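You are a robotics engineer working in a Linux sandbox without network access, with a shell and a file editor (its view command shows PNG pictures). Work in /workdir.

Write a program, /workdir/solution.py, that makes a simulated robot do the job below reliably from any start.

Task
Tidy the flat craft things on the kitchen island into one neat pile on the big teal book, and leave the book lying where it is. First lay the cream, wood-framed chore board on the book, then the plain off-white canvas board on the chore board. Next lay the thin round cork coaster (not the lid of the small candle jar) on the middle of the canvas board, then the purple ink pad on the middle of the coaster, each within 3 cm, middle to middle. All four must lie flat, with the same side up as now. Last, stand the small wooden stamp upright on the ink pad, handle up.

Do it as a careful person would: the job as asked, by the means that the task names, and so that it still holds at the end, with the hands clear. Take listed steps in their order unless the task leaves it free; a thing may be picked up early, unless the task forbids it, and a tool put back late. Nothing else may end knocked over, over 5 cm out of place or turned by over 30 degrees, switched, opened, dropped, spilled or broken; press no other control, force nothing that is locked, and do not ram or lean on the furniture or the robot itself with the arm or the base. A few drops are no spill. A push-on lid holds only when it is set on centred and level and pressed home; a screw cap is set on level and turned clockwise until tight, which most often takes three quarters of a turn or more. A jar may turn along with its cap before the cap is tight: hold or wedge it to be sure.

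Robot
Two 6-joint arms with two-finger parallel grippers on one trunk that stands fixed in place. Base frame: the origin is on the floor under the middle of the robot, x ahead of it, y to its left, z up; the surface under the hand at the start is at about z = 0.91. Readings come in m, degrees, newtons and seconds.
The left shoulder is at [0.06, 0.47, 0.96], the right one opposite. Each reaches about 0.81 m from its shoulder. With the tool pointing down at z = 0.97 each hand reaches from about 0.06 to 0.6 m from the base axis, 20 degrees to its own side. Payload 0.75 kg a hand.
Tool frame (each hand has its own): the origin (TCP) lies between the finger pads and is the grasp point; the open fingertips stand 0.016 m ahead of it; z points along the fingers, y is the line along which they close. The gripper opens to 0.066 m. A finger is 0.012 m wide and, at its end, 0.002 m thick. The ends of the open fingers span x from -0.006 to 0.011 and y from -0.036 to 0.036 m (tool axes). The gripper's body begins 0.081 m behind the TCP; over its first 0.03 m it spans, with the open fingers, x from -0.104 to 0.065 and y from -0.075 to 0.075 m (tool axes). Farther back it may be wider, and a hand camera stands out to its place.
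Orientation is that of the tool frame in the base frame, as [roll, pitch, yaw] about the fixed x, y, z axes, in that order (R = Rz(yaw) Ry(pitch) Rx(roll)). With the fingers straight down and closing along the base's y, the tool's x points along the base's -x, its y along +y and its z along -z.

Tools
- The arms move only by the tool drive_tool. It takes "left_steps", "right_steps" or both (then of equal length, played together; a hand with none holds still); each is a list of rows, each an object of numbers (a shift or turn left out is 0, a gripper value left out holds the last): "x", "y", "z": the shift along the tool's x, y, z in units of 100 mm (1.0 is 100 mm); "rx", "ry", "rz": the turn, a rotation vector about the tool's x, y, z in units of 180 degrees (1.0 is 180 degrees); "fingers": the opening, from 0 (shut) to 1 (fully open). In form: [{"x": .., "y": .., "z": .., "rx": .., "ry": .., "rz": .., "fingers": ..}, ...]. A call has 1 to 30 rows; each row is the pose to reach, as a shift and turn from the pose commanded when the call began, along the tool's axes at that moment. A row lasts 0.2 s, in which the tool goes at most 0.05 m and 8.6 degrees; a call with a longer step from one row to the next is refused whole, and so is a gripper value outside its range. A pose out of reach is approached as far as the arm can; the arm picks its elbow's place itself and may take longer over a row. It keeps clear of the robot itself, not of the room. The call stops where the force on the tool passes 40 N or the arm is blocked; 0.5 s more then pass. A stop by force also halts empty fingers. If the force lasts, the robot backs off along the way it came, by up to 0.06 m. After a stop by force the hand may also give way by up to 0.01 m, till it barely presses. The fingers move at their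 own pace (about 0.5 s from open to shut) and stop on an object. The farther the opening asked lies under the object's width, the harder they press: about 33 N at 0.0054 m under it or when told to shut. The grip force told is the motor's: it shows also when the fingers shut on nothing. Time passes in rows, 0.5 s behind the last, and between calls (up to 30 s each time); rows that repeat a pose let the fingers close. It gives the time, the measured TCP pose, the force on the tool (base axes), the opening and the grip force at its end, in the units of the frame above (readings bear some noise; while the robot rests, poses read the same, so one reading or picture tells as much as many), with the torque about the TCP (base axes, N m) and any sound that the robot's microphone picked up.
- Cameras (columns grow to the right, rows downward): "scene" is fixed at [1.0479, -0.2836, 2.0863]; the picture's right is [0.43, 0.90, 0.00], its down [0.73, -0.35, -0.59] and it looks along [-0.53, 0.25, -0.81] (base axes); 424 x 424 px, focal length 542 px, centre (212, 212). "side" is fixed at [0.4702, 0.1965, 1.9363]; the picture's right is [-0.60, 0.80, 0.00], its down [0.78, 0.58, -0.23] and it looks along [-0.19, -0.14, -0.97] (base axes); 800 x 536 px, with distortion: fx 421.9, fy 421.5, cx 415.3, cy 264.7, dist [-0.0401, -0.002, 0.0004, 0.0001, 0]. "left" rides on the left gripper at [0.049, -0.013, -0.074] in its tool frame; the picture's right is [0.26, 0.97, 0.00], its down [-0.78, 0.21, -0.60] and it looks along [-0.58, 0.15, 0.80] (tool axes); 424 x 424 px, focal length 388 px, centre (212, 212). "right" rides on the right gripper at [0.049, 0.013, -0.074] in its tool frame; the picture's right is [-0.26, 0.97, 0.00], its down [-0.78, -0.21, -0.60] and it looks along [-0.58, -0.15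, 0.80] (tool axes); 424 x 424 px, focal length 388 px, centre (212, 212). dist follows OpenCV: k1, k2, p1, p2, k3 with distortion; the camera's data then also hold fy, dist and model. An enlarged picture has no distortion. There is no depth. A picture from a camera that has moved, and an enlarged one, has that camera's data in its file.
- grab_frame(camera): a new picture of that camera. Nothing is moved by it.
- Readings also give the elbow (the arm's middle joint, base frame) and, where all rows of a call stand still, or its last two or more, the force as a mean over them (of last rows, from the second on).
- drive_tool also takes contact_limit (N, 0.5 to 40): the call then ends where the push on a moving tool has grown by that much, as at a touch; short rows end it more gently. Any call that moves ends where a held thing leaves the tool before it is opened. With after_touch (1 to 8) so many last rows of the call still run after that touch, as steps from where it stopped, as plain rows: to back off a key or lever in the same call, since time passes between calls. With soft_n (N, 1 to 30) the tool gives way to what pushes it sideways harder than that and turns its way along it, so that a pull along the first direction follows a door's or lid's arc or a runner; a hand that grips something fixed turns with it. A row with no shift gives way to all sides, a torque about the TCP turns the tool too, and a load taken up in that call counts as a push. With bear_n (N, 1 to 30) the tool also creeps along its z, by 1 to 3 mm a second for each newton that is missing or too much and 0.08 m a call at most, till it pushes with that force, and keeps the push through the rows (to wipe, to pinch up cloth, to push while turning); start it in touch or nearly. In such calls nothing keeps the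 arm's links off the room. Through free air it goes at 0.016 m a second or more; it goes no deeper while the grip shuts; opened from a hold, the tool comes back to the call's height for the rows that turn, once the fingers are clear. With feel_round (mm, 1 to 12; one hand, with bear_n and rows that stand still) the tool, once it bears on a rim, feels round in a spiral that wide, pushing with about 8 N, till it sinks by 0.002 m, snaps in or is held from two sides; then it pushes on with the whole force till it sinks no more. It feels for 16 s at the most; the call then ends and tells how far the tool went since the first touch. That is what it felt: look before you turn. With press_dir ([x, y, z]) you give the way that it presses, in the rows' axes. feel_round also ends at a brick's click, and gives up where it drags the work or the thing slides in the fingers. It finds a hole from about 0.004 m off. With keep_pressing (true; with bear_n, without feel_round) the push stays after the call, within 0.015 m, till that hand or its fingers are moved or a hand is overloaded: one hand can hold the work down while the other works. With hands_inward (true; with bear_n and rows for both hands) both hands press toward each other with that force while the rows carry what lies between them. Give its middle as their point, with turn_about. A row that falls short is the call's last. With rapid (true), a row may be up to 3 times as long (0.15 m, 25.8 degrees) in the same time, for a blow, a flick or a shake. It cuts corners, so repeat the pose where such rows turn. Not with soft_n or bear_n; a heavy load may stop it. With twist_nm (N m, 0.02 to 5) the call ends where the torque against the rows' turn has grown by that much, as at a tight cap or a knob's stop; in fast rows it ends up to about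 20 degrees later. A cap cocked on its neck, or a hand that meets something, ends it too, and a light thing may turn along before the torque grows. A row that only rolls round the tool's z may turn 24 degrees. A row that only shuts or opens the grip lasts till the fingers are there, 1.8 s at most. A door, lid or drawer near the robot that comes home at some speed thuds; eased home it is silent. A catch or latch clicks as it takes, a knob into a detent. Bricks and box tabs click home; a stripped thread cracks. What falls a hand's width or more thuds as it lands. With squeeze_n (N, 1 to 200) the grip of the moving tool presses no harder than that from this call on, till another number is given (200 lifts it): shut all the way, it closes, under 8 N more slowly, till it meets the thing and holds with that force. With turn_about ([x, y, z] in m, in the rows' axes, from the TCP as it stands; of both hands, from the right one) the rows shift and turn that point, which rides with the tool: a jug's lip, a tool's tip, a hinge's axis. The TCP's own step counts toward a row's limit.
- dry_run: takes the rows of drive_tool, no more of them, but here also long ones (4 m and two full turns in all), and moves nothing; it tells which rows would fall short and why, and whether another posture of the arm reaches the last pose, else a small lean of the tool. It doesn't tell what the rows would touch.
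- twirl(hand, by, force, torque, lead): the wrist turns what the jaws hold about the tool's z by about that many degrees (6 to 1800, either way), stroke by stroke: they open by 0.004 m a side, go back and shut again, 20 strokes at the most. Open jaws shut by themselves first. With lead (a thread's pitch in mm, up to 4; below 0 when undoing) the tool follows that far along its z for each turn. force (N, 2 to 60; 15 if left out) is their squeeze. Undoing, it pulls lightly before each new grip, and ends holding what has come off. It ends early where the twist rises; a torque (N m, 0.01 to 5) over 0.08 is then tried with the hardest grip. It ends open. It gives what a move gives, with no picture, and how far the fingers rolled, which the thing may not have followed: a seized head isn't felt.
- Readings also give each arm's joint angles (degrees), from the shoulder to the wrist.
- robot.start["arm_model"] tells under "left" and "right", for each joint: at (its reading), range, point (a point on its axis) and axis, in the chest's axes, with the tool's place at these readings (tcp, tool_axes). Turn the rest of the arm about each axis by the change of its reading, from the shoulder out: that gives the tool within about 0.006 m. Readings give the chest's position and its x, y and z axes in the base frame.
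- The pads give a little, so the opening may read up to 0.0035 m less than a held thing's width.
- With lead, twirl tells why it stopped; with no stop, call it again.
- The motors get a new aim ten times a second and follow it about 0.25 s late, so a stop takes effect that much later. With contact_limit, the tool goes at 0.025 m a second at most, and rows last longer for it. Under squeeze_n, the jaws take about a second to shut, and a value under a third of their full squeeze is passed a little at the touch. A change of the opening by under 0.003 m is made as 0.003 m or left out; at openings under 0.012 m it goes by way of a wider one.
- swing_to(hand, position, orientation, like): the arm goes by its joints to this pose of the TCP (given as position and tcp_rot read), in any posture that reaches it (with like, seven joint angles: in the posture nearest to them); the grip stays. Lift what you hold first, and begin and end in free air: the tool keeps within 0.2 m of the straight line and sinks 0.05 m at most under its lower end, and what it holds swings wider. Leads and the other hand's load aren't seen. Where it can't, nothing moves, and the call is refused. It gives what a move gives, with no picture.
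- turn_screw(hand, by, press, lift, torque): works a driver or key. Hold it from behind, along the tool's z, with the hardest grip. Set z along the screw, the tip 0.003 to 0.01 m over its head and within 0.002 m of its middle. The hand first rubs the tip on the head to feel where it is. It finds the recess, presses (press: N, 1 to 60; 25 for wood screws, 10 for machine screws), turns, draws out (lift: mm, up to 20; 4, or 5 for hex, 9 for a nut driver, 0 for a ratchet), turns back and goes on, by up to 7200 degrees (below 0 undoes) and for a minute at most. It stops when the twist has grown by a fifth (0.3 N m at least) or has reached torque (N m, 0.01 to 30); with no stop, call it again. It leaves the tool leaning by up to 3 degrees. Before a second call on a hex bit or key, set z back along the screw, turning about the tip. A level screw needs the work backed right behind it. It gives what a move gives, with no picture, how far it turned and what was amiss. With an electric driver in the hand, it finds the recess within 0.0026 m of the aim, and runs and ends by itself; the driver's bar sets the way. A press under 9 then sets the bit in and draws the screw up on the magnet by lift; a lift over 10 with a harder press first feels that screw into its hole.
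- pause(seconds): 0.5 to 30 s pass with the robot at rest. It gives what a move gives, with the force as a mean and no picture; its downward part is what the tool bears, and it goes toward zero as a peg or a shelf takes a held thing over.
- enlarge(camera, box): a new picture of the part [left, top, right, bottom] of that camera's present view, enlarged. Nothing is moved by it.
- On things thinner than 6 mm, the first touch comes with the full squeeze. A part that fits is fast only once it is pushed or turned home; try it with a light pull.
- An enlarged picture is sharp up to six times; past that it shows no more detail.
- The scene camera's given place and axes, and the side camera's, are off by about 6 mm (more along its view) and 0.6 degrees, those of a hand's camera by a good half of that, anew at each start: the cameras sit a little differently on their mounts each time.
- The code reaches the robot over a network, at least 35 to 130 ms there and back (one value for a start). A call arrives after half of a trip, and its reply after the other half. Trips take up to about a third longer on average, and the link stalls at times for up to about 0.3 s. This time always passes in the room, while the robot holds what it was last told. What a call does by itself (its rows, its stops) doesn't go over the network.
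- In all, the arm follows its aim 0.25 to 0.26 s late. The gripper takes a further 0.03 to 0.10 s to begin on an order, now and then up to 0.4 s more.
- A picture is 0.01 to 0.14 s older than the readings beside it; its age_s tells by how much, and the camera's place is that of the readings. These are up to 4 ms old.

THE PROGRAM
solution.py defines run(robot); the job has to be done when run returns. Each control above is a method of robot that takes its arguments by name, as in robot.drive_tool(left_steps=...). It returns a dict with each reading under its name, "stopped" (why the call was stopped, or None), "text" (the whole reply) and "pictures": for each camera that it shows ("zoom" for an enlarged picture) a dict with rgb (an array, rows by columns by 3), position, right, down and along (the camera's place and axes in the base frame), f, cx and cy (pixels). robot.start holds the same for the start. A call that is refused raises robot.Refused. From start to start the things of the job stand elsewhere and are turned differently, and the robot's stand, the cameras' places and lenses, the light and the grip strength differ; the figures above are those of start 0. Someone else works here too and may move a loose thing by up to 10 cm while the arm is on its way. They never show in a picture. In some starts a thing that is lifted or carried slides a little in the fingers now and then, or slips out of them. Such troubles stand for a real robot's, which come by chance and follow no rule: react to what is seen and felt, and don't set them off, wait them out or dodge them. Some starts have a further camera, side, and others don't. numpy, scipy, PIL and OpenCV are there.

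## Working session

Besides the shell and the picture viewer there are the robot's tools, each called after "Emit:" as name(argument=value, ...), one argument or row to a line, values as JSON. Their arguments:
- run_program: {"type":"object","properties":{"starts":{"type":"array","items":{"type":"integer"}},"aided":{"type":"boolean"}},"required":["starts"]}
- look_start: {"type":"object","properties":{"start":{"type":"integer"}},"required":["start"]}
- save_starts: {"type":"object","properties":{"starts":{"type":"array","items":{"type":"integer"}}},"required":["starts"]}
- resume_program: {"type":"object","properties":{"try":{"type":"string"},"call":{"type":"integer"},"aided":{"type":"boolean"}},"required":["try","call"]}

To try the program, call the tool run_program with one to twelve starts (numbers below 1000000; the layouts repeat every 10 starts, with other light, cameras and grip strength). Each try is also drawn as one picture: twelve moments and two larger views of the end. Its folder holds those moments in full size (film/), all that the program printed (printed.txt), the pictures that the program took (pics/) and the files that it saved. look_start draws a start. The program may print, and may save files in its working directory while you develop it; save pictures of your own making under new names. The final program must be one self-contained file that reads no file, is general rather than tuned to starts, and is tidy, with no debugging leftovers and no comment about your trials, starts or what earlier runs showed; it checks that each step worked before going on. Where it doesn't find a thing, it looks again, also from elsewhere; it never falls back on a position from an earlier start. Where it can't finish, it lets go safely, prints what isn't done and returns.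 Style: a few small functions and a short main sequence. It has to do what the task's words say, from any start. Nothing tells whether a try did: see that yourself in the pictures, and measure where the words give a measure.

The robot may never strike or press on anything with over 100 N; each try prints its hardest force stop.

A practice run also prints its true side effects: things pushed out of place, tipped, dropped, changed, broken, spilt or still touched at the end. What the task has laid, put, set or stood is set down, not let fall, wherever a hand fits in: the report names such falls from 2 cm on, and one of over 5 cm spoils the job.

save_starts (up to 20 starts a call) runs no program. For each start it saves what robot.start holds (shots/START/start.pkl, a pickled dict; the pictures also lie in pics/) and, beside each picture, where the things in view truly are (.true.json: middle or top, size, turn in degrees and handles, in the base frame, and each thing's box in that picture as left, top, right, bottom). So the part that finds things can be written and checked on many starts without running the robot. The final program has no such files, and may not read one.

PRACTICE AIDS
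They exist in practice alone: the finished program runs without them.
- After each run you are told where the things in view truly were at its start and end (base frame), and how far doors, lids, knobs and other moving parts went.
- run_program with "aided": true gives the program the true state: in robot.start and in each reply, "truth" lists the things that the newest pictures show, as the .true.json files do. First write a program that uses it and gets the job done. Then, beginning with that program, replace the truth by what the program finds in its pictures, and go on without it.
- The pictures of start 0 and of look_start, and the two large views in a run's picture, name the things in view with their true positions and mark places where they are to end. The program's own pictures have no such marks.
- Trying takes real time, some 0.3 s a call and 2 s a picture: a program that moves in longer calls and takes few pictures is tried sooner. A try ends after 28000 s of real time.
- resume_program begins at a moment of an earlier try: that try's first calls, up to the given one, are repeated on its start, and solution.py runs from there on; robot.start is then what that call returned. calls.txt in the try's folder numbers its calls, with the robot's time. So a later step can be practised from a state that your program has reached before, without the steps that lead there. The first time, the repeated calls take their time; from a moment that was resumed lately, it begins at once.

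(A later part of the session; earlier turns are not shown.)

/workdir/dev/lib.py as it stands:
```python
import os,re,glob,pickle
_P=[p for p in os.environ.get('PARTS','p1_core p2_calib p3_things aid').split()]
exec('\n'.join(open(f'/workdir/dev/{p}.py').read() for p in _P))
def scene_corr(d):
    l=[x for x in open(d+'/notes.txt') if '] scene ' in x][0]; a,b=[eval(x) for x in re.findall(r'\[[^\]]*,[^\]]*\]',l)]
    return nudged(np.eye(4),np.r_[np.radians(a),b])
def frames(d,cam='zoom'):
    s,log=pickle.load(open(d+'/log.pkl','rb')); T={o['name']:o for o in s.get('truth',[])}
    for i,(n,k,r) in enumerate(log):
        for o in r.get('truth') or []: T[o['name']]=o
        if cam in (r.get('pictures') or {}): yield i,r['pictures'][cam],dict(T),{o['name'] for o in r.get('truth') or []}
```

```bash
cd /workdir && cat dev/p4b_bench.py dev/p5_plan.py
```

```text
class Bench:
    """The robot at the island and what it has seen there."""

    TILES = np.array([(0.45, 0.22, TOP), (0.45, -0.2, TOP), (0.68, 0.15, TOP)])     # middles of the enlarged pictures
    LOOKOUTS = [((0.5, 0.22, 1.08), (-20, 80, 0)), ((0.42, 0.3, 1.1), (-60, 85, 50)),
                ((0.38, 0.25, 1.12), (0, 40, 90)), ((0.48, 0.1, 1.12), (-50, 45, 80))]      # of the left hand
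    SURE, LIKELY = 0.2, 0.12        # scores of a thing seen in full, and of one seen in part

    def __init__(self, robot):
        self.robot = robot
        self.arms = [Arm(robot, side) for side in ("left", "right")]
        self.mount = np.eye(4)      # the scene camera's true pose in its given one
        self.granite, self.things, self.front = {}, {}, None
        self.records = {}           # the view in which each thing was last found
        self.layers = 1             # how many things of the pile are known to be in place

    def edge(self, y):
        """The x of the island's front at this y."""
        return np.polyval(self.front, y)

    def others(self, name):
        return [thing for thing in self.things.values() if thing.name != name]

    def covered(self, thing):
        return any(other.covers(thing) for other in self.others(thing.name))

    def obstacles(self, name):
        return [Thing("island", pose([self.edge(0) + 0.5, 0, TOP - 0.3]), (1, 2, 0.6)),
                Thing("robot's plate", pose([0, 0, 0.735]), (0.37, 1.2, 0.2)), *self.others(name)]

    def park(self):
        for arm in self.arms:
            arm.park()

    def scene(self):
        return View(self.robot.start["pictures"]["scene"], self.mount)

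    def zoom(self, point, radius):
        """An enlarged picture of what the scene camera sees round a point."""
        scene = self.scene()
        size = np.array(scene.rgb.shape[1::-1])
        half = min(size.min() / 2, radius * scene.focal / np.linalg.norm(point - scene.frame[:3, 3]))
        middle = np.clip(scene.project(point), half, size - half)
        reply = self.robot.enlarge(camera="scene", box=np.r_[middle - half, middle + half].tolist())
        return View(reply["pictures"]["zoom"], self.mount, self.granite.get("scene"))

    def tiles(self):
        return [self.zoom(point, 0.24) for point in self.TILES]

    def close_up(self, thing):
        return self.zoom(thing.centre, np.linalg.norm(thing.half) + 0.09)

    def hand_view(self, arm):
        view = View(self.robot.grab_frame(camera=arm.side)["pictures"][arm.side], arm.mount, self.granite.get(arm.side))
        view.frame = arm.tool @ np.linalg.inv(arm.forward(arm.q)) @ view.frame
        return view

    def lookouts(self, arm):
        """Take the hand round over the island; gives the view and the joint angles at each stop."""
        stops, side = [], -arm.inward
        for (x, y, z), (yaw, dip, roll) in self.LOOKOUTS:
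            frame = pose([x, side * y, z], tool_axes(*np.radians([side * yaw, dip, side * roll])))
            arm.travel(min(arm.postures(frame), key=lambda q: np.abs(q - arm.q).sum()))
            arm.read(self.robot.pause(seconds=0.5))
            stops.append((self.hand_view(arm), arm.q))
        arm.park()
        return stops

    def survey(self):
        """Find the things, calibrate the arms and cameras on the granite, and find the island's front edge."""
        self.park()
        self.granite["scene"] = granite_tint([self.zoom(self.TILES.mean(axis=0), 0.42)])
        tiles = self.tiles()
        for name in SIZES:
            self.search(name, tiles)
        chart, sightings = chart_speckles(tiles, self.TILES, self.things.values()), []
        for arm in self.arms:
            stops = self.lookouts(arm)
            self.granite[arm.side] = granite_tint([view for view, _ in stops])
            found = [(arm, q, view, *pairs) for view, q in stops if (pairs := match_speckles(view, chart))]
            note('speckles', arm.side, [len(each[3]) for each in found])
            if len(found) < 2:
                raise Trouble(f"the {arm.side} hand's camera can't make out the island")
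            sightings += found
        self.mount = calibrate(tiles[0], self.arms, sightings)
        self.refresh()
        self.front = front_edge(self.tiles()[:2], self.things.values())
        note_survey(self)

    def check(self, guess, least=SURE):
        """Look closely for a thing near the guess, and keep its place if it shows at least this well."""
        view = self.close_up(guess)
        score, thing = locate(view, guess, self.others(guess.name))
        note_seen('check', score, thing)
        if score > least:
            self.things[thing.name], self.records[thing.name] = thing, view
        return score > least

    def search(self, name, views):
        """Look for a thing all over these views, and closely at the likeliest places."""
        guesses = [Thing(name, pose([0.5, 0.03, TOP + SIZES[name][2] / 2 + lift])) for lift in (0, SIZES["book"][2])]
        fits = sorted((locate(view, guess, self.others(name), reach=0.45) for view in views for guess in guesses),
                      key=lambda fit: -fit[0])
        return any(self.check(thing) for score, thing in fits if score > self.LIKELY)

    def refresh(self):
        """With the arms parked, look for each thing where it was, and failing that all over the island."""
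        self.park()
        for name in reversed(SIZES):
            known = self.things.get(name)
            if known and (self.check(known) or self.covered(known)):
                continue
            if not (self.search(name, self.tiles()) or known and self.check(known, self.LIKELY)):
                self.things.pop(name, None)
        for name in PILE:
            if thing := self.things.get(name):
                self.things[name] = nearest(rests(self.scene(), self.others(name), thing), thing)

    def find(self, name):
        """The thing; the hands' cameras look for what the scene camera hasn't shown."""
        for arm in self.arms:
            if name not in self.things:
                self.search(name, [view for view, _ in self.lookouts(arm)])
        if name not in self.things:
            raise Trouble(f"the {name} is not to be found")
        return self.things[name]

    def glance(self, guess, arm=None, reach=0.03, held=False):
        """Where a thing is with a hand at it, by the scene camera or this arm's; the guess where it doesn't show."""
        view = self.hand_view(arm) if arm else self.close_up(guess)
        score, thing = locate(view, guess, self.others(guess.name), reach, 18, held)
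        note_seen('glance ' + ('hand' if arm else 'scene') + ' held' * held, score, thing, guess)
        return thing if score > (self.LIKELY if apart(thing.centre, guess.centre) < 0.012 else self.SURE) else guess

    def has_moved(self, thing, slack, arm=None):
        """Whether the thing has left the place where it was last found; this arm's camera sees what its hand hides."""
        view, others = self.close_up(thing), self.others(thing.name)
        score, seen = locate(view, thing, others, turn_by=18)
        note_seen('glance still', score, seen, thing)
        if apart(seen.centre, thing.centre) > slack:
            note('      sameness', float(sameness(view, self.records[thing.name], thing, seen, others)))
            if sameness(view, self.records[thing.name], thing, seen, others) < 0.4:
                return True
        return bool(arm) and score < self.LIKELY and apart(self.glance(thing, arm, 0.11).centre, thing.centre) > 0.015


# ---------------------------------------------------------------- planning

DICE = np.random.default_rng(0)


def is_clear(arm, poses, obstacles, opening):
    """Whether the hand keeps off the obstacles and the arm's own foot at all these poses."""
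    hull, ends = hand_hull(opening), list(itertools.product((-0.006, FINGER), (-opening / 2, opening / 2), [TIP]))
    hull, ends = (np.concatenate([apply(frame, points) for frame in poses]) for points in (hull, ends))
    if np.linalg.norm(hull[:, :2] - arm.shoulder[:2], axis=1).min() < 0.13:
        return False
    if any(np.any(thing.distances(ends[ends[:, 2] < thing.top - 0.003], 2) < 0.005)
           for thing in obstacles if thing.name in SIZES):
        return False
    return all(thing.distances(hull).min() > 0.006 for thing in obstacles)


def smooth_track(arm, poses):
    """The joint angles with which the arm follows the poses smoothly, or None."""
    if not all(arm.postures(frame) for frame in poses):
        return None
    for q in sorted(arm.postures(poses[0]), key=lambda q: abs(q[3])):
        track = arm.track(route(poses), q)
        if track is not None and min(abs(p[4]) for p in track) > 0.2:
            return [q, *track]
    return None


def stations(thing, place, below):
    """The thing at short steps on its straight way to a place."""
    count = 1 + math.ceil(apart(thing.centre, place) / 0.012)
    return [thing.lying(point, below) for point in np.linspace(thing.centre[:2], place[:2], count)]


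def has_room(thing, places, obstacles):
    """Whether the thing can slide through the places without coming any too near the others."""
    legs = zip([thing.centre, *places], places)
    way = [thing.at(pose([*point, thing.centre[2]], rot_z(thing.yaw)))
           for a, b in legs for point in np.linspace(a[:2], b[:2], 20)]
    for other in obstacles:
        if other.top > thing.centre[2] and not other.covers(thing):
            gaps = [each.gap(other) for each in way]
            if min(gaps) < min(0.008, gaps[0] - 0.002):
                return False
    return True


class Slide:
    """A way to slide a thing straight to a place."""

    slant = 0.0

    def __init__(self, arm, thing, place, below):
        self.arm, self.thing, self.place, self.below = arm, thing, place, below
        self.forward = heading(math.atan2(place[1] - thing.centre[1], place[0] - thing.centre[0]))

    def tool_on(self, thing, shift=0):
        return tip_pose(thing.centre + self.touch + shift, self.axes)

    def works(self, obstacles):
        way, above = stations(self.thing, self.place, self.below), self.off + 0.02 * UP
        poses = [self.tool_on(self.thing, above), *map(self.tool_on, way), self.tool_on(way[-1], above)]
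        self.joints = smooth_track(self.arm, poses)
        return self.joints is not None and is_clear(self.arm, poses, obstacles, self.opening)


class Push(Slide):
    """Two fingertips against the thing's rim, one on each side of its line of travel, so high over its underside."""

    def __init__(self, arm, thing, place, below, flip, dip, height):
        super().__init__(arm, thing, place, below)
        aside = 0.02 * np.cross(UP, self.forward)
        a, b = (side - thing.run(thing.centre + side, -self.forward) * self.forward for side in (aside, -aside))
        inward = np.cross(a - b, UP) / np.linalg.norm(a - b)
        self.axes = tool_axes(math.atan2(inward[1], inward[0]) + flip, dip)
        self.slant = math.acos(min(1, inward @ self.forward))
        self.opening, self.off = min(OPEN, np.linalg.norm(a - b)), 0.004 * UP - 0.012 * self.forward
        self.touch = (a + b) / 2 - 0.006 * inward + (height + FINGER * math.cos(dip) - thing.half[2]) * UP


class Drag(Slide):
    """The shut fingers pressed on the thing's top, deeper where the outstretched arm is softer."""

    opening = 0.0

    def __init__(self, arm, thing, place, below, yaw, dip):
        super().__init__(arm, thing, place, below)
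        press = 0.007 + 0.02 * max(0, apart(arm.shoulder, thing.centre) - 0.5)
        self.axes, self.off = tool_axes(yaw, dip), (press + 0.004) * UP
        self.touch = np.array([0.3 * thing.half[1], 0, thing.half[2] + 0.006 * math.cos(dip) - press])


class Carry:
    """A way to take a thing, turn it by twist and set its middle down at the goal.

    Its approach holds a pose above the thing, one close to it and the grasp; held is the thing's pose in the tool."""

    slant, exact = 0.0, True

    def __init__(self, arm, thing, goal, yaw, dip, twist):
        self.arm, self.thing, self.goal = arm, thing, goal
        self.yaw, self.dip, self.twist = yaw, dip, twist

    def tool_for(self, centre, twist, clearance):
        """The tool's pose that holds the thing over a point, its lowest edge so high above where it lands."""
        frame, level = (pose(np.zeros(3), tool_axes(self.yaw + twist, dip, self.roll))
                        for dip in (self.dip, self.level))
        rim = self.thing.rim()[0]
        hanging = apply(frame @ self.held, rim)
        lowest = hanging[:, 2].argmin()
        lying = centre + (level @ self.held)[:3, :3] @ rim[lowest]
        return shifted(frame, lying - hanging[lowest] + clearance * UP)

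    def path(self):
        """The poses from just above where the thing lies to just above the goal; a big turn is made late."""
        start, late = np.r_[self.thing.centre[:2], max(self.goal[2], self.thing.centre[2])], 1 + abs(self.twist)
        return [self.tool_for(start + (self.goal - start) * k, self.twist * k ** late, self.clearance)
                for k in np.linspace(0, 1, 7)]

    def works(self, obstacles):
        if not self.arm.postures(self.approach[-1]):
            return False
        path, release = self.path(), self.release()
        self.joints = smooth_track(self.arm, [*self.approach, *path, *release])
        holding = [self.approach[-1], *path, release[0]]
        stages = (self.approach, self.opening), (holding, self.loose), (release[1:], OPEN)
        if self.joints is None or not all(
                is_clear(self.arm, [poses[0], *route(poses)], obstacles, width) for poses, width in stages):
            return False
        underside = self.thing.rim()[0] * [1, 1, -1]
        swept = np.concatenate([apply(frame @ self.held, underside) for frame in route(path)])
        return all(thing.distances(swept).min() > 0.008 for thing in obstacles)


class Pinch(Carry):
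    """Taking a flat thing by the faces of its overhang, and letting it slide off the lower finger."""

    GRIP_DIP = math.radians(12)
    opening, loose, clearance, level = 0.03, 0.013, 0.016, 0.0

    def __init__(self, arm, thing, goal, yaw, dip, twist, depth):
        super().__init__(arm, thing, goal, yaw, dip, twist)
        self.roll, self.width = -arm.inward * math.pi / 2, 2 * thing.half[2]
        tip = thing.centre - (thing.radius(yaw) - depth) * heading(yaw)
        grasp = tip_pose(tip, tool_axes(yaw, self.GRIP_DIP, self.roll))
        back = shifted(grasp, -(depth + 0.015) * heading(yaw))
        self.approach = [shifted(back, 0.03 * UP), back, grasp]
        self.held = np.linalg.inv(tip_pose(tip, tool_axes(yaw, 0, self.roll))) @ thing.frame

    def works(self, obstacles):
        short_of_palm = apply(self.held, self.thing.rim()[0])[:, 2].min() > -0.055
        return short_of_palm and super().works(obstacles)

    def parting(self, depth):
        """Where the lower fingertip lets go: how far in from the rim, how high over the base, and at what dip."""
        return 0.005, 0.0065, math.radians(55)

    def release(self):
        """The poses that land the far edge, spread the fingers, let the near edge down and draw the fingers out."""
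        yaw, landed = self.yaw + self.twist, self.tool_for(self.goal, self.twist, 0)
        down = -np.sign(landed[2, 1])
        poses = [landed, shifted(landed, -down * (OPEN - self.loose) / 2 * landed[:3, 1])]
        finger, depth = np.array([0, down * OPEN / 2, TIP]), self.thing.at(self.held).run(TIP * UP, -UP)
        near_edge = self.goal + tool_axes(yaw, 0, self.roll) @ ((TIP - depth) * UP - self.held[:3, 3])
        inset, height, dip = self.parting(depth)
        start, end = apply(poses[1], finger), near_edge + inset * heading(yaw) + (height - self.width / 2) * UP
        for k in (1 / 3, 2 / 3, 1):
            axes = tool_axes(yaw, self.dip + k * (dip - self.dip), self.roll)
            poses.append(pose(start + k * (end - start) - axes @ finger, axes))
        out = shifted(poses[-1], -(inset + 0.02) * heading(yaw))
        return [*poses, out, shifted(out, 0.03 * UP - 0.01 * heading(yaw))]


class Lay(Pinch):
    """Laying a pinched board so that it overhangs the book, beside which the lower finger can sink."""

    exact = False

    def parting(self, depth):
        return depth, -0.004 - depth * math.tan(self.dip), self.dip


class Grasp(Carry):
    """Taking the ink pad by its long sides or the stamp by its knob."""

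    opening, loose, roll = OPEN, OPEN, 0.0

    def __init__(self, arm, thing, goal, yaw, dip, twist, clearance):
        super().__init__(arm, thing, goal, yaw, dip, twist)
        self.level, self.clearance, self.exact = dip, clearance, thing.name != "stamp"
        axes = tool_axes(yaw, dip)
        if thing.name == "stamp":
            self.width = 2 * KNOB
            grasp = pose(thing.centre + (thing.half[2] - KNOB) * UP - 0.004 * axes[:, 2], axes)
        else:
            self.width = 2 * thing.half[1]
            grasp = tip_pose(thing.centre + (0.002 + FINGER * math.cos(dip) - thing.half[2]) * UP, axes)
        self.away = -0.025 * axes[:, 2] + 0.015 * UP
        self.approach = [shifted(grasp, self.away), shifted(grasp, -0.018 * axes[:, 2]), grasp]
        self.held = np.linalg.inv(grasp) @ thing.frame

    def centre_on(self, seen):
        """Shift the fingers along their closing line to where the thing is seen."""
        across = self.approach[-1][:3, 1]
        off = (seen.centre - self.thing.centre) @ across * across
        self.approach = [shifted(frame, off) for frame in self.approach]
        self.thing = self.thing.at(shifted(self.thing.frame, off))

    def release(self):
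        """The poses that land the thing, let it go and leave it."""
        landed = self.tool_for(self.goal, self.twist, 0)
        return [landed, landed, shifted(landed, rot_z(self.twist) @ self.away)]


def twists(thing, book, period):
    """Turns that leave the thing more or less square with the book, and how far askew."""
    if thing.round or thing.name == "stamp":
        return [(0, twist) for twist in np.radians(np.arange(-90, 91, 15))]
    square = wrap(book.yaw - thing.yaw, period)
    return [(abs(off), twist + off) for twist in (square, square - math.copysign(period, square))
            for off in np.radians([0, -10, 10, -25, 25, -45, 45, -70, 70])]


def pinch_spots(bench, thing, yaw):
    """Where the thing overhangs enough for fingers that come along yaw: a cost, the thing there, the grip's depth."""
    book, (x, y) = bench.things["book"], thing.centre[:2]
    deep, shallow, inside = (0.022, 0.017, 0.014) if thing.round else (0.032, 0.024, 0.022)
    beside = sum(np.ptp(each.outline()[:, 1]) / 2 for each in (book, thing)) + 0.018
    lane = book.centre[1] + math.copysign(beside, y - book.centre[1])
    radius, gap = thing.radius(yaw), 0.005 + 0.008 * abs(math.sin(yaw))
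    depth = radius - (x - bench.edge(y) + gap) / math.cos(yaw)
    if depth >= shallow and x - bench.edge(y) > inside and thing.tilt < 0.05 and abs(y - lane) < 0.06:
        yield 10 * max(0, deep - depth), thing, min(depth, deep)
    inset = (radius - deep) * math.cos(yaw) - gap
    if inset > inside + 0.005:
        yield 0.6, thing.lying((bench.edge(lane) + inset, lane)), deep


def overhangs(bench, board, goal, yaw, reach):
    """Places short of the goal where a board lies firm while fingertips this far from its middle clear the book."""
    book, base = bench.things["book"], bench.things[PILE[board.rank - 1]]
    for side in book.yaw + np.arange(4) * math.pi / 2:
        if math.cos(yaw - side) > 0.4:
            way_out = book.run(goal - reach * heading(yaw), -heading(side)) + 0.009 + 0.009 * abs(math.sin(yaw - side))
            place = goal - way_out * heading(side)
            if base.distances(place, 2) < -0.016:
                yield place


def pinches(bench, thing, goal):
    """Ways to pinch the thing at the island's edge, where it lies or after a slide, with their costs."""
    kind, turns = Pinch if thing.round else Lay, twists(thing, bench.things["book"], math.pi)
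    for yaw, (askew, twist) in itertools.product(np.radians(np.arange(-50, 51, 10)), turns):
        for extra, lying, depth in pinch_spots(bench, thing, yaw):
            places = [goal] if kind.exact else overhangs(bench, thing, goal, yaw + twist, thing.radius(yaw) - depth)
            for place, arm, dip in itertools.product(places, bench.arms, np.radians([8, 14, 20, 26])):
                cost = (extra + 5 * askew + 0.3 * abs(yaw) + 0.15 * abs(twist)
                        + thing.radius(yaw) * (2 + 15 * math.sin(dip)) + 2 * apart(arm.shoulder, lying.centre))
                yield cost, partial(kind, arm, lying, place, yaw, dip, twist, depth)


def grasps(bench, thing, goal):
    """Ways to grasp the thing where it is, or the ink pad also after a slide, with their costs."""
    book, stamp = bench.things["book"], thing.name == "stamp"
    spots = [(0, thing)] if thing.tilt < 0.2 else []
    if not stamp:
        places = itertools.product(bench.edge(0) + np.arange(0.12, 0.4, 0.06),
                                   book.centre[1] + np.arange(-0.2, 0.21, 0.05))
        spots += [(3 + 10 * apart(place, thing.centre), lying) for place in places
                  if (lying := thing.lying(place)).gap(book) > 0.05]
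    for arm, (extra, lying) in itertools.product(bench.arms, spots):
        outward = math.atan2(*(lying.centre - arm.shoulder)[1::-1])
        yaws = outward + np.radians(np.arange(-45, 46, 15)) if stamp else thing.yaw + np.array([0, math.pi])
        dips, turns = np.radians(np.arange(15 if stamp else 40, 91, 5)), twists(thing, book, math.pi / 2)
        for yaw, dip, (askew, twist), clearance in itertools.product(yaws, dips, turns, (0.016, 0.026, 0.04)):
            cost = (extra + 0.5 * askew + 0.2 * abs(wrap(yaw - outward)) + 0.1 * abs(twist)
                    + abs(dip - 1.1) + 10 * clearance + apart(arm.shoulder, lying.centre))
            yield cost, partial(Grasp, arm, lying, goal, yaw, dip, twist, clearance)


def slides(bench, thing, place):
    """Ways to slide the thing to a place, or to a corner on the way there, with their costs."""
    below, obstacles = supports(thing, bench.others(thing.name)), bench.obstacles(thing.name)
    routes = [[place], [(thing.centre[0], place[1]), place], [(place[0], thing.centre[1]), place]]
    routes = [places for places in routes
              if apart(places[0], thing.centre) > 0.004 and has_room(thing, places, obstacles)]
    # Pushing tips brush the island, reach down past the overhanging canvas, and keep just clear of any other layer.
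    # Flipped, the fingers wedge the rim down. A dragged thing takes along any layer under it but the heavy book.
    if thing.top < TOP + 0.02:
        heights, flip_cost, drag_cost = [-0.001], 0, 2 if thing.round else 0.7
    else:
        heights = [-0.002] if thing.name == "canvas board" else [0.0025, 0.001]
        flip_cost, drag_cost = 0.8, -1.2 if thing.name == "chore board" else 2.5
    for arm, places, dip in itertools.product(bench.arms, routes, np.radians([90, 75, 60, 45, 30])):
        outward = math.atan2(*(thing.centre - arm.shoulder)[1::-1])
        cost = len(places) - dip + 2 * apart(arm.shoulder, thing.centre)
        for flip, height in itertools.product((math.pi, 0), heights) if thing.tilt < 0.05 else ():
            extra = flip_cost * bool(flip) + 100 * (heights[0] - height)
            yield cost + extra, partial(Push, arm, thing, places[0], below, flip, dip, height)
        for aside in () if bench.covered(thing) else (0, -0.6, 0.6):
            yield cost + drag_cost, partial(Drag, arm, thing, places[0], below, outward + aside, dip)


def working(ways, obstacles, whim):
    """Those of the ways that work, the cheapest first; a stretched arm, a slanting push and a whim add to a cost."""
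    ready, ways = [], [(cost + whim * DICE.random(), make) for cost, make in ways]
    for k, (cost, make) in enumerate(sorted(ways, key=lambda way: way[0])):
        while ready and ready[0][0] <= cost:
            yield heapq.heappop(ready)[2]
        way = make()
        if way.works(obstacles):
            strain = max(0, 0.9 - min(q[2] for q in way.joints)) + max(0, way.slant - 0.3)
            heapq.heappush(ready, (cost + 3 * strain, k, way))
    yield from (way for _, _, way in sorted(ready))


def next_move(bench, thing, goal, whim):
    """The Carry that brings the thing to the goal, or the Slide that has to come first or does it alone."""
    obstacles, flat = bench.obstacles(thing.name), thing.name not in ("ink pad", "stamp")
    on_pile = thing.top > goal[2] and thing.tilt < 0.05
    if on_pile and (flat or bench.covered(thing)):
        return next(working(slides(bench, thing, goal), obstacles, whim), None)
    tried = set()
    for carry in working((pinches if flat else grasps)(bench, thing, goal), obstacles, whim):
        if carry.thing is thing:
            return carry
        if tuple(carry.thing.centre) not in tried:
            tried.add(tuple(carry.thing.centre))
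            for slide in working(slides(bench, thing, carry.thing.centre), obstacles, whim):
                return slide
    return None
```

```bash
cd /workdir && cat dev/p6_act.py
```

```text
# ---------------------------------------------------------------- moving things

def withdraw(arm, poses):
    """Take the tool through the poses, going on to the next where it is stopped."""
    for frame in poses:
        with suppress(Trouble):
            arm.move(frame, step=0.012)


def expect_unmoved(bench, thing, arm=None, slack=0.007):
    if bench.has_moved(thing, slack, arm):
        raise Trouble(f"the {thing.name} has moved")


def stroke(bench, slide):
    """With the fingers at the thing, slide it along, and a little farther where it is seen to lag."""
    arm, thing = slide.arm, slide.thing
    for _ in range(3):
        lead = (arm.true_pose(arm.goal) - slide.tool_on(thing))[:3, 3] * [1, 1, 0]
        if (slide.place[:2] - thing.centre[:2]) @ slide.forward[:2] < 0.002 or np.linalg.norm(lead) > 0.016:
            return
        arm.move(*(slide.tool_on(station, lead) for station in stations(thing, slide.place, slide.below)[1:]))
        note_arm(arm, 'slid')
        thing = bench.things[thing.name] = bench.glance(thing.lying(slide.place, slide.below))


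def shove(bench, slide):
    """Set the fingers to the thing, slide it to its place and lift them off."""
    arm, thing = slide.arm, slide.thing
    arm.travel(slide.joints[0], slide.opening)
    expect_unmoved(bench, thing, arm)
    try:
        arm.move(slide.tool_on(thing, slide.off), step=0.012)
        arm.settle(0.002)
        expect_unmoved(bench, thing, arm)
        arm.move(slide.tool_on(thing, slide.off * [1, 1, 0]), slide.tool_on(thing), step=0.006)
        note_arm(arm, 'pressed')
        stroke(bench, slide)
    finally:
        withdraw(arm, [shifted(arm.tool, slide.off / 2), shifted(arm.tool, slide.off / 2 + 0.02 * UP)])


def reach(bench, carry):
    """Bring the open fingers round the thing, after a look from above and one from close by."""
    arm = carry.arm
    for frame in carry.approach[:2]:
        arm.move(frame, step=0.012)
        arm.settle(0.002)
        expect_unmoved(bench, carry.thing, arm)
    if isinstance(carry, Grasp):
        carry.centre_on(bench.glance(carry.thing, arm, reach=0.006))
    grasp = carry.approach[-1]
    arm.move(shifted(grasp, -0.008 * grasp[:3, 2]), step=0.012)
    arm.settle()
    arm.move(grasp, step=0.006)
    arm.settle(tries=2)
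    note_arm(arm, 'at grasp')
    miss = (np.linalg.inv(grasp) @ arm.tool)[:3, 3]
    if miss[2] < -0.0035:
        raise Trouble(f"the fingers don't get round the {carry.thing.name}")
    carry.held = shifted(carry.held, -miss * [1, 0, 1])


def let_go(carry):
    """Open the fingers if they hold anything, and back them out the way they came."""
    if carry.arm.width > EMPTY:
        carry.arm.grip(carry.opening)
    withdraw(carry.arm, carry.approach[1::-1])


def take(bench, carry):
    """Close the fingers on the thing."""
    arm = carry.arm
    arm.travel(carry.joints[0], carry.opening)
    try:
        reach(bench, carry)
        arm.grip(0)
        note_arm(arm, 'gripped')
        if arm.width < EMPTY or abs(arm.width - carry.width) > 0.006:
            raise Trouble(f"the fingers have missed the {carry.thing.name}")
    except Trouble:
        let_go(carry)
        raise


def check_hover(bench, carry):
    """See that the thing is still held, how it now sits in the fingers, and that its place on the pile is ready."""
    arm, name = carry.arm, carry.thing.name
    if arm.width < EMPTY:
        raise Trouble(f"the {name} has slipped out")
    bench.things[name] = carry.thing.at(arm.tool @ carry.held)
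    if carry.exact:
        bench.things[name] = bench.glance(bench.things[name], held=True)
        carry.held = np.linalg.inv(arm.tool) @ bench.things[name].frame
    expect_unmoved(bench, bench.things[PILE[carry.thing.rank - 1]], slack=0.02)
    if arm.track(route([arm.tool, *carry.release()]), arm.goal) is None:
        raise Trouble(f"the {name} sits too far off in the fingers")


def bring(bench, carry):
    """Carry the thing to just above its place; where that fails, put it back."""
    arm, path = carry.arm, carry.path()
    try:
        arm.move(path[0], step=0.012)
        note_arm(arm, 'lifted')
        arm.move(*path[1:], step=0.02)
        arm.settle()
        note_arm(arm, 'hover')
        check_hover(bench, carry)
    except Trouble:
        bench.things[carry.thing.name] = carry.thing
        arm.grip(0)
        if arm.width > EMPTY:
            reached = np.argmin([np.linalg.norm((frame - arm.tool)[:3, 3]) for frame in path])
            withdraw(arm, [*path[reached::-1], carry.approach[-1]])
            let_go(carry)
        raise


def set_down(bench, carry):
    """Lower the thing onto the pile, open the fingers and take them away."""
    arm = carry.arm
    landed, freed, *away = carry.release()
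    bench.things[carry.thing.name] = carry.thing.at(pose(carry.goal, rot_z(carry.thing.yaw + carry.twist)))
    with suppress(Trouble):
        arm.move(shifted(landed, 0.007 * UP), step=0.008)
        arm.settle()
        arm.move(landed, step=0.006)
        arm.settle(tries=1)
    note_arm(arm, 'landed')
    arm.grip(carry.loose)
    with suppress(Trouble):
        arm.move(freed, step=0.004, opening=(min(OPEN, carry.loose + 0.004), OPEN))
    arm.grip(OPEN)
    withdraw(arm, away)
    note_arm(arm, 'away')


def perform(bench, move):
    note_move(move)
    if isinstance(move, Slide):
        shove(bench, move)
    else:
        take(bench, move)
        bring(bench, move)
        set_down(bench, move)


# ---------------------------------------------------------------- the job

NEAT, NEAR = 0.014, 0.024       # middle to middle: what is aimed for, and what will do
MOVES = 36                      # the most moves that are made in all


def misplaced(bench, tried):
    """The lowest thing that is not in its place on the pile, and that place; None once the pile stands."""
    for bench.layers, (below, name) in enumerate(zip(PILE, PILE[1:]), 1):
        base, thing = bench.find(below), bench.find(name)
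        goal = np.r_[base.centre[:2], base.top + thing.half[2]]
        nudges = sum(earlier.name == name and apart(earlier.centre, goal) < NEAR for earlier in tried)
        if apart(thing.centre, goal) > (NEAR if nudges >= 3 or bench.covered(thing) else NEAT):
            note('STATE', name, thing.centre - goal, round(math.degrees(wrap(thing.yaw - base.yaw, math.pi))))
            return thing, goal
    return None


def build_pile(bench):
    """Move the lowest misplaced thing and look at all again, until the pile stands."""
    tried = []
    while job := misplaced(bench, tried):
        thing, goal = job
        repeats = sum(earlier.name == thing.name and apart(earlier.centre, thing.centre) < 0.006 for earlier in tried)
        if repeats > 5 or len(tried) == MOVES:
            raise Trouble(f"the {thing.name} can't be brought to its place")
        tried.append(thing)
        try:
            if move := next_move(bench, thing, goal, whim=0.5 * repeats):
                perform(bench, move)
        except Trouble as trouble:
            print(f"Looking again: {trouble}.")
        bench.refresh()


def run(robot):
    bench = Bench(robot)
    try:
        bench.survey()
        build_pile(bench)
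        print("The pile stands.")
    except Trouble as trouble:
        print(f"Not finished, as {trouble}. Still to go on the pile: {', '.join(PILE[bench.layers:])}.")
        with suppress(Trouble):
            bench.park()
```

```bash
cd /workdir; ls runs/030_start128 runs/030_start128/pics; cat runs/030_start128/printed.txt; cat runs/030_start128/notes.txt | head -80; cat dev/t_tint.py dev/t_shots.py dev/seen.py
```

```text
runs/030_start128:
calls.txt
film
film.png
log.pkl
notes.txt
pics
printed.txt
seen.pkl
solution.py

runs/030_start128/pics:
000_left.json
000_left.png
000_right.json
000_right.png
000_scene.json
000_scene.png
000_side.json
000_side.png
003_zoom.json
003_zoom.png
004_zoom.json
004_zoom.png
005_zoom.json
005_zoom.png
006_zoom.json
006_zoom.png
007_zoom.json
007_zoom.png
009_zoom.json
009_zoom.png
010_zoom.json
010_zoom.png
011_zoom.json
011_zoom.png
013_zoom.json
013_zoom.png
014_zoom.json
014_zoom.png
015_zoom.json
015_zoom.png
016_zoom.json
016_zoom.png
017_zoom.json
017_zoom.png
018_zoom.json
018_zoom.png
022_left.json
022_left.png
026_left.json
026_left.png
029_left.json
029_left.png
033_left.json
033_left.png
038_right.json
038_right.png
041_right.json
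041_right.png
045_right.json
045_right.png
048_right.json
048_right.png
053_zoom.json
053_zoom.png
054_zoom.json
054_zoom.png
055_zoom.json
055_zoom.png
056_zoom.json
056_zoom.png
057_zoom.json
057_zoom.png
059_zoom.json
059_zoom.png
060_zoom.json
060_zoom.png
061_zoom.json
061_zoom.png
062_zoom.json
062_zoom.png
063_zoom.json
063_zoom.png
064_zoom.json
064_zoom.png
065_zoom.json
065_zoom.png
066_zoom.json
066_zoom.png
067_zoom.json
067_zoom.png
068_zoom.json
068_zoom.png
069_zoom.json
069_zoom.png
070_zoom.json
070_zoom.png
071_zoom.json
071_zoom.png
073_zoom.json
073_zoom.png
074_zoom.json
074_zoom.png
075_zoom.json
075_zoom.png
076_zoom.json
076_zoom.png
079_left.json
079_left.png
083_left.json
083_left.png
086_left.json
086_left.png
090_left.json
090_left.png
092_zoom.json
092_zoom.png
094_zoom.json
094_zoom.png
095_zoom.json
095_zoom.png
098_right.json
098_right.png
102_right.json
102_right.png
105_right.json
105_right.png
109_right.json
109_right.png
111_zoom.json
111_zoom.png
113_zoom.json
113_zoom.png
114_zoom.json
114_zoom.png
115_zoom.json
115_zoom.png
Not finished, as the chore board is not to be found. Still to go on the pile: chore board, canvas board, coaster, ink pad, stamp.
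[7]       check book 0.35 [0.425, 0.077, 0.924] -1  vs truth [10, -3, 0] -2 tilt 90
[8]       check chore board 0.16 [0.417, 0.248, 0.913] 0  vs truth [-1, -54, 0] -61 tilt 0
[9]       check chore board 0.16 [0.416, 0.248, 0.913] 0  vs truth [-2, -54, 0] -61 tilt 0
[10]       check coaster 0.71 [0.42, -0.31, 0.913] 0  vs truth [1, -1, 0] 0 tilt 0
[11]       check ink pad 0.34 [0.617, 0.315, 0.916] -43  vs truth [-2, -14, 0] -5 tilt 0
[12]       check stamp 0.09 [0.426, 0.155, 0.967] -29  vs truth [-149, -87, 28] 55 tilt 0
[13]       check stamp 0.08 [0.426, 0.155, 0.967] -24  vs truth [-149, -87, 28] 60 tilt 0
[14]       check stamp 0.09 [0.426, 0.155, 0.967] -27  vs truth [-149, -87, 28] 57 tilt 0
[15]       check stamp 0.1 [0.426, 0.155, 0.967] -24  vs truth [-149, -87, 28] 60 tilt 0
[16]       check candle 0.38 [0.579, 0.189, 0.944] 0  vs truth [-1, 454, 0] 0 tilt 0
[29] speckles left [80, 80, 80]
[42] speckles right [80, 75, 80, 80]
[45]       check candle 0.36 [0.583, 0.198, 0.944] 0  vs truth [3, 463, 0] 0 tilt 0
[49]       check stamp 0.14 [0.384, 0.194, 0.939] -26  vs truth [-191, -48, 0] 58 tilt 0
[50]       check stamp 0.11 [0.384, 0.194, 0.939] -28  vs truth [-191, -48, 0] 56 tilt 0
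[51]       check stamp 0.15 [0.384, 0.196, 0.939] -21  vs truth [-191, -46, 0] 63 tilt 0
[52]       check stamp 0.17 [0.384, 0.196, 0.939] -19  vs truth [-191, -46, 0] 65 tilt 0
[53]       check stamp 0.44 [0.538, -0.278, 0.939] 7  vs truth [-37, -520, 0] -89 tilt 0
[54]       check ink pad 0.5 [0.623, 0.325, 0.916] -40  vs truth [4, -4, 0] -2 tilt 0
[55]       check coaster 0.65 [0.427, -0.308, 0.913] 0  vs truth [8, 1, 0] 0 tilt 0
[62]       check chore board 0.02 [0.425, 0.297, 0.913] 61  vs truth [7, -5, 0] 0 tilt 0
[63]       check book 0.43 [0.426, 0.08, 0.924] 0  vs truth [11, 0, 0] -1 tilt 90
[66] left [1.49, 0.12, 0.0, -3.72, -1.88, -0.57] [0.0006, -0.0002, -0.0021] [-0.0038, -0.0129, -0.0092]
[66] right [-0.52, 0.09, -0.18, 1.42, -1.27, 0.95] [-0.0017, 0.0002, 0.0032] [-0.1032, -0.0724, -0.0318]
[66] scene [0.2044, 0.1253, -0.3058] [0.0039, 0.0032, -0.0125]
[66] front [0.003, 0.27] cpu 25
[80]       check chore board 0.03 [0.425, 0.297, 0.913] 61  vs truth [7, -5, 0] 0 tilt 0
[81]       check chore board -0.2 [0.502, -0.343, 0.913] 51  vs truth [84, -645, 0] -10 tilt 0
[82]       check chore board -0.2 [0.495, -0.345, 0.913] 39  vs truth [77, -647, 0] -22 tilt 0
[96]       check chore board 0.03 [0.425, 0.297, 0.913] 61  vs truth [7, -5, 0] 0 tilt 0
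[97]       check chore board 0.05 [0.425, 0.297, 0.913] 61  vs truth [7, -5, 0] 0 tilt 0
[98]       check chore board 0.04 [0.425, 0.297, 0.913] 61  vs truth [7, -5, 0] 0 tilt 0
[99]       check chore board -0.17 [0.783, -0.457, 0.913] -92  vs truth [365, -759, 0] 27 tilt 0
[99] PRINT Not finished, as the chore board is not to be found. Still to go on the pile: chore board, canvas board, coaster, ink pad, stamp.
[99] real 237 cpu 33
# t_tint.py name "variants" runs...
exec(open('/workdir/dev/seen.py').read().rsplit("if __name__",1)[0])
import collections
np.set_printoptions(precision=1,suppress=True,linewidth=200)
name=sys.argv[1]; variants=[TINTS[name]]+eval(sys.argv[2]); cases=[]
for d in sys.argv[3:]:
    last=None
    for c in load_run(d).values():
        if c['thing'].name!=name or 'hand' in c['tag'] or NAMES[name] not in c['truth']: continue
        t=tthing(c['truth'],name); g=c['guess'] or c['thing']
        if apart(g.centre,t.centre)>.1 or t.centre[2]<.9: continue
        if c['tag']=='check' and last is not None and apart(last,t.centre)<.002: continue
        if c['tag']=='check': last=t.centre
        cases.append((d[-2:],c,t,g))
    _C.clear()
for var in variants:
    TINTS[name]=var; R=collections.defaultdict(list); print(var)
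    for d,c,t,g in cases:
        v=c['view']; held='held' in c['tag']; oth=c['others']
        s,f=locate(v,g,oth,0.03 if held else 0.11,18 if c['guess'] else 90,held); s2=0
        if c['tag']=='check':
            m=np.zeros((424,424),np.uint8); cv2.fillConvexPoly(m,cv2.convexHull(np.int32(v.project(np.concatenate(f.parts())))),1); m=cv2.dilate(m,np.ones((15,15)))
            rgb=v.rgb; v.rgb=rgb*(1-m[...,None]); s2=locate(v,g,oth)[0]; v.rgb=rgb
        R[c['tag'],any(o.covers(g) for o in oth)].append((s,s2,np.r_[(f.centre-t.centre)*1000,0 if t.round else math.degrees(wrap(f.yaw-t.yaw,math.pi))],d,c['i']))
    for k in sorted(R):
        O=R[k]; E=np.array([o[2] for o in O]); S=np.array([o[0] for o in O]); bad=(np.linalg.norm(E[:,:3],axis=1)>11)&(S>.12)
        print('  ',str(k).ljust(30),len(O),'score',np.percentile(S*100,[0,10,50]).round(),'false',round(100*max(o[1] for o in O)),'sd',E[~bad].std(0),[(o[3],o[4],round(float(o[0]),2),o[2].round().tolist()) for o,b in zip(O,bad) if b][:3])
exec(open('/workdir/dev/seen.py').read().rsplit("if __name__",1)[0])
import json,collections
R=collections.defaultdict(list)
for d in sorted(glob.glob('/workdir/shots/*'),key=lambda d:int(d.split('/')[-1]))[int(sys.argv[1])::2]:
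    s=pickle.load(open(d+'/start.pkl','rb')); J=json.load(open(d+'/pics/000_scene.true.json')); J=J if isinstance(J,list) else J.get('things',J)
    T={o['name']:o for o in J}; v=View(s['pictures']['scene']); v.granite=granite_tint([v]); found={}
    # the picture at twice the size, as a rough stand-in for the enlarged ones
    v.rgb=cv2.resize(v.rgb,None,fx=2,fy=2,interpolation=cv2.INTER_CUBIC); v.focal*=2; v.centre=v.centre*2
    for n in SIZES:
        sc,t=locate(v,Thing(n,pose([0.5,0.03,TOP+SIZES[n][2]/2])),list(found.values()),reach=.45)
        if sc>.12: found[n]=t
        if NAMES[n] in T: R[n].append((round(float(sc),2),int(d.split('/')[-1]),round(1000*apart(t.centre,tthing(T,n).centre))))
pickle.dump(dict(R),open(f'/tmp/shots{sys.argv[1]}.pkl','wb'))
import os; os.environ['PARTS']='p1_core p2_calib p3_things p4_see aid'
exec(open('/workdir/dev/lib.py').read())
import sys
_C={}
def load_run(d):
    if d not in _C:
        s,log=pickle.load(open(d+'/log.pkl','rb')); S=pickle.load(open(d+'/seen.pkl','rb')); T={o['name']:o for o in s.get('truth',[])}; out={}
        class Rb: start=s
        arms={k:Arm(Rb,k) for k in('left','right')}
        for k,a in arms.items(): a.offset,a.mount=S['arms'][k]
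        seen={x[0]:x for x in S['seen']}
        for i,(n,k,r) in enumerate(log):
            for o in r.get('truth') or []: T[o['name']]=o
            if 'left_joint angles' in r and n not in('enlarge','grab_frame'):
                for a in arms.values(): a.read(r)
            if i in seen and i>45:
                _,tag,score,name,frame,guess,things=seen[i]
                if n=='enlarge': v=View(r['pictures']['zoom'],S['mount'],S['granite']['scene'])
                else:
                    a=arms[k['camera']]; v=View(r['pictures'][a.side],a.mount,S['granite'][a.side]); v.frame=a.tool@np.linalg.inv(a.forward(a.q))@v.frame
                out[i+1]=dict(d=d,i=i+1,view=v,tag=tag,score=score,thing=Thing(name,frame),guess=None if guess is None else Thing(name,guess),others=[Thing(k,f) for k,f in things.items() if k!=name],truth=dict(T))
        _C[d]=out
    return _C[d]
def panel(c,extra=()):
    v=c['view']; im=v.rgb.copy(); L=np.repeat(np.uint8(127+127*likeness(v,c['guess'] or c['thing'],c['others']))[...,None],3,-1)
    for t,col in((c['guess'],(0,255,0)),(c['thing'],(255,0,0)),*[(e,(0,128,255)) for e in extra]):
        for part in t.parts() if t else ():
            cv2.polylines(L,[cv2.convexHull(np.int32(v.project(part)))],True,col,1)
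    cv2.putText(im,f"{c['d'][-7:]} {c['i']} {c['thing'].name} {c['score']:.2f}",(5,20),0,.6,(255,255,0)); return np.vstack([im,L])
def sheet(ps,f='/tmp/s.png'):
    im=np.hstack(ps); k=min(1,1600/im.shape[1]); cv2.imwrite(f,cv2.resize(im,None,fx=k,fy=k,interpolation=cv2.INTER_AREA)[...,::-1])
if __name__=='__main__':
    ps=[]
    for a in sys.argv[1:]:
        if '_' in a: d='/workdir/runs/'+a
        else: ps.append(panel(load_run(d)[int(a)]))
    sheet(ps)
```

```bash
cd /workdir && cat dev/aid.py dev/aid2.py dev/wrap.py dev/scan.py
```

```text
# ======== dev aid
NAMES={'book':'first atlas book','chore board':'chore board','canvas board':'canvas board','coaster':'cork coaster','ink pad':'ink pad','stamp':'chore stamp','candle':'cork candle lid'}
def tthing(truth,n):
    o=truth[NAMES[n]]; yaw=math.radians(o['yaw']+(90 if n=='chore board' else 0)); c=list(o['centre'])
    if n=='candle': c[2]=0.944
    return Thing(n,pose(c,rot_z(math.radians(1) if n=='book' else yaw)))
def _true(name):
    o=_REC.truth.get(NAMES[name]); return o
def note_seen(tag,score,thing,guess=None):
    o=_true(thing.name); x=[]
    if guess is not None: x+=['vs guess',((thing.centre-guess.centre)*1000).round().astype(int).tolist(),round(math.degrees(wrap(thing.yaw-guess.yaw,math.pi)))]
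    if o: t=tthing(_REC.truth,thing.name); x+=['vs truth',((thing.centre-t.centre)*1000).round().astype(int).tolist(),0 if t.round else round(math.degrees(wrap(thing.yaw-t.yaw,math.pi))),'tilt',o['tilt']]
    note('     ',tag,thing.name,round(float(score),2),thing.centre.round(3),round(math.degrees(thing.yaw)),'tilt %d'%math.degrees(thing.tilt) if thing.tilt>.01 else '',*x)
    _SEEN.append((len(_REC.log)-1,tag,float(score),thing.name,thing.frame,None if guess is None else guess.frame,{k:t.frame for k,t in _BENCH[0].things.items()}))
_SEEN=[]; _BENCH=[]
_binit=Bench.__init__
def _init(self,robot): _binit(self,robot); _BENCH.append(self)
Bench.__init__=_init
def note_arm(a,tag):
    note('  ',tag.ljust(8),'tip',apply(a.tool,[0,0,TIP]),'miss',(a.tool-a.true_pose(a.goal))[:3,3],'F',_REC.last.get(a.side+'_ft_force'),'w',a.width)
def note_survey(b):
    for a in b.arms: note(a.side,np.degrees(a.offset).round(2),a.mount[:3,3],np.degrees(turn_of(a.mount[:3,:3])))
    note('scene',np.degrees(turn_of(b.mount[:3,:3])),b.mount[:3,3]); note('front',np.array(b.front),'cpu',round(_time.process_time()))
def note_move(m):
    if isinstance(m,Slide): note(type(m).__name__,m.thing.name,m.arm.side,np.array(m.place[:2]),m.opening,m.axes[:,2],'cpu',round(_time.process_time()))
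    else: note('CARRY',m.thing.name,m.arm.side,np.degrees([m.yaw,m.twist,m.dip]).round(),m.clearance,'cpu',round(_time.process_time()))

# ======== dev wrapper
import pickle as _pk, traceback as _tb, time as _time, os as _os
class _Stop(BaseException): pass
class _Rec:
    def __init__(s,robot):
        s._r=robot; s.start=robot.start; s.Refused=robot.Refused; s.log=[]; s.truth={}; s.old=[]; s.opts={}
        if robot.start.get('time_s',0)>0 or 'arm_model' not in robot.start:
            d,n,*o=open('/workdir/dev/replay.txt').read().split()
            s.start,old=_pk.load(open(f'/workdir/runs/{d}/log.pkl','rb')); s.old=old[:int(n)]; s.opts=dict(x.split('=') for x in o)
        s._t(s.start)
    def _t(s,r):
        for o in r.get('truth',[]) or []: s.truth[o['name']]=o
    def __getattr__(s,name):
        f=getattr(s._r,name)
        def g(**k):
            if len(s.log)<len(s.old):
                n,_,r=s.old[len(s.log)]
                assert n==name,('replay differs',len(s.log),n,name)
                if 'refused' in r: s.log.append((name,k,r)); raise s.Refused(r['refused'])
            else:
                try: r=f(**k)
                except s.Refused as e: s.log.append((name,k,{'refused':str(e)})); note('REFUSED',name,str(e)[:200]); raise
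            s._t(r)
            if 'time_s' in r: s.last=r
            if r.get('sound'): note('SOUND',r['sound'])
            if r.get('stopped'): note('STOPPED',r['stopped'])
            s.log.append((name,k,{a:b for a,b in r.items() if a!='text'})); return r
        return g
_LINES=[]
def note(*a):
    _LINES.append(f'[{len(_REC.log)}] '+' '.join(str(np.round(x,4).tolist()) if isinstance(x,(np.ndarray,float)) else str(x) for x in a))
    if _REC.opts.get('until') and len(_REC.log)>len(_REC.old) and _REC.opts['until']==a[0]: raise _Stop
_print=print
def print(*a): note('PRINT',*a); _print(*[str(x)[:150] for x in a])
_run=run
def run(robot):
    global _REC
    _REC=_Rec(robot); t=_time.time()
    try: _run(_REC)
    except _Stop: pass
    except Exception: note(_tb.format_exc()); _print(_tb.format_exc()[-300:])
    note('real',round(_time.time()-t),'cpu',round(_time.process_time()))
    open('notes.txt','w').write('\n'.join(_LINES)+'\n')
    if _REC.old: _print('\n'.join(l[:200] for l in _LINES if int(l[1:l.index(']')])>len(_REC.old))[-2500:])
    _pk.dump((_REC.start,_REC.log),open('log.pkl','wb'))
    if _BENCH: b=_BENCH[0]; _pk.dump(dict(seen=_SEEN,mount=b.mount,granite=b.granite,front=b.front,arms={a.side:(a.offset,a.mount) for a in b.arms}),open('seen.pkl','wb'))
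import sys,re,collections,numpy as np
for d in sys.argv[1:]:
    L=open(d+'/notes.txt').read().splitlines(); moves=[]; out=[]; fmax=0
    for l in L:
        w=l.split()
        if len(w)>2 and w[1] in('Push','Drag','CARRY'): moves.append(w[1][0]+':'+w[2][:3])
        m=re.search(r'(check|glance \w+( held)?) ([a-z ]+?) (-?[\d.]+) \[',l)
        if m:
            s=float(m[4]); g=re.search(r'vs guess (\[.*?\]) (-?\d+)',l); t=re.search(r'vs truth (\[.*?\]) (-?\d+)',l)
            if g and (np.linalg.norm(eval(g[1]))>9 or abs(int(g[2]))>7 and m[3]not in('coaster',)) or (0.02<s<.22) or (t and s>.12 and np.linalg.norm(eval(t[1]))>13 and int(w[0][1:-1])>40) or 'tilt' in l.split('vs')[0]: out.append(re.sub(' +',' ',l))
        if re.search('STOPPED|SOUND|REFUSED|PRINT Look|Traceback',l): out.append(l)
        f=re.search(r' F (\[.*?\])',l)
        if f: fmax=max(fmax,np.linalg.norm(eval(f[1])))
    print(d[-11:],' '.join(moves),'Fmax %.0f'%fmax,[l for l in L if 'speckles' in l and min(eval(l[l.rindex('['):]))<30],L[-1])
    for l in out: print('      ',l[:150])
```

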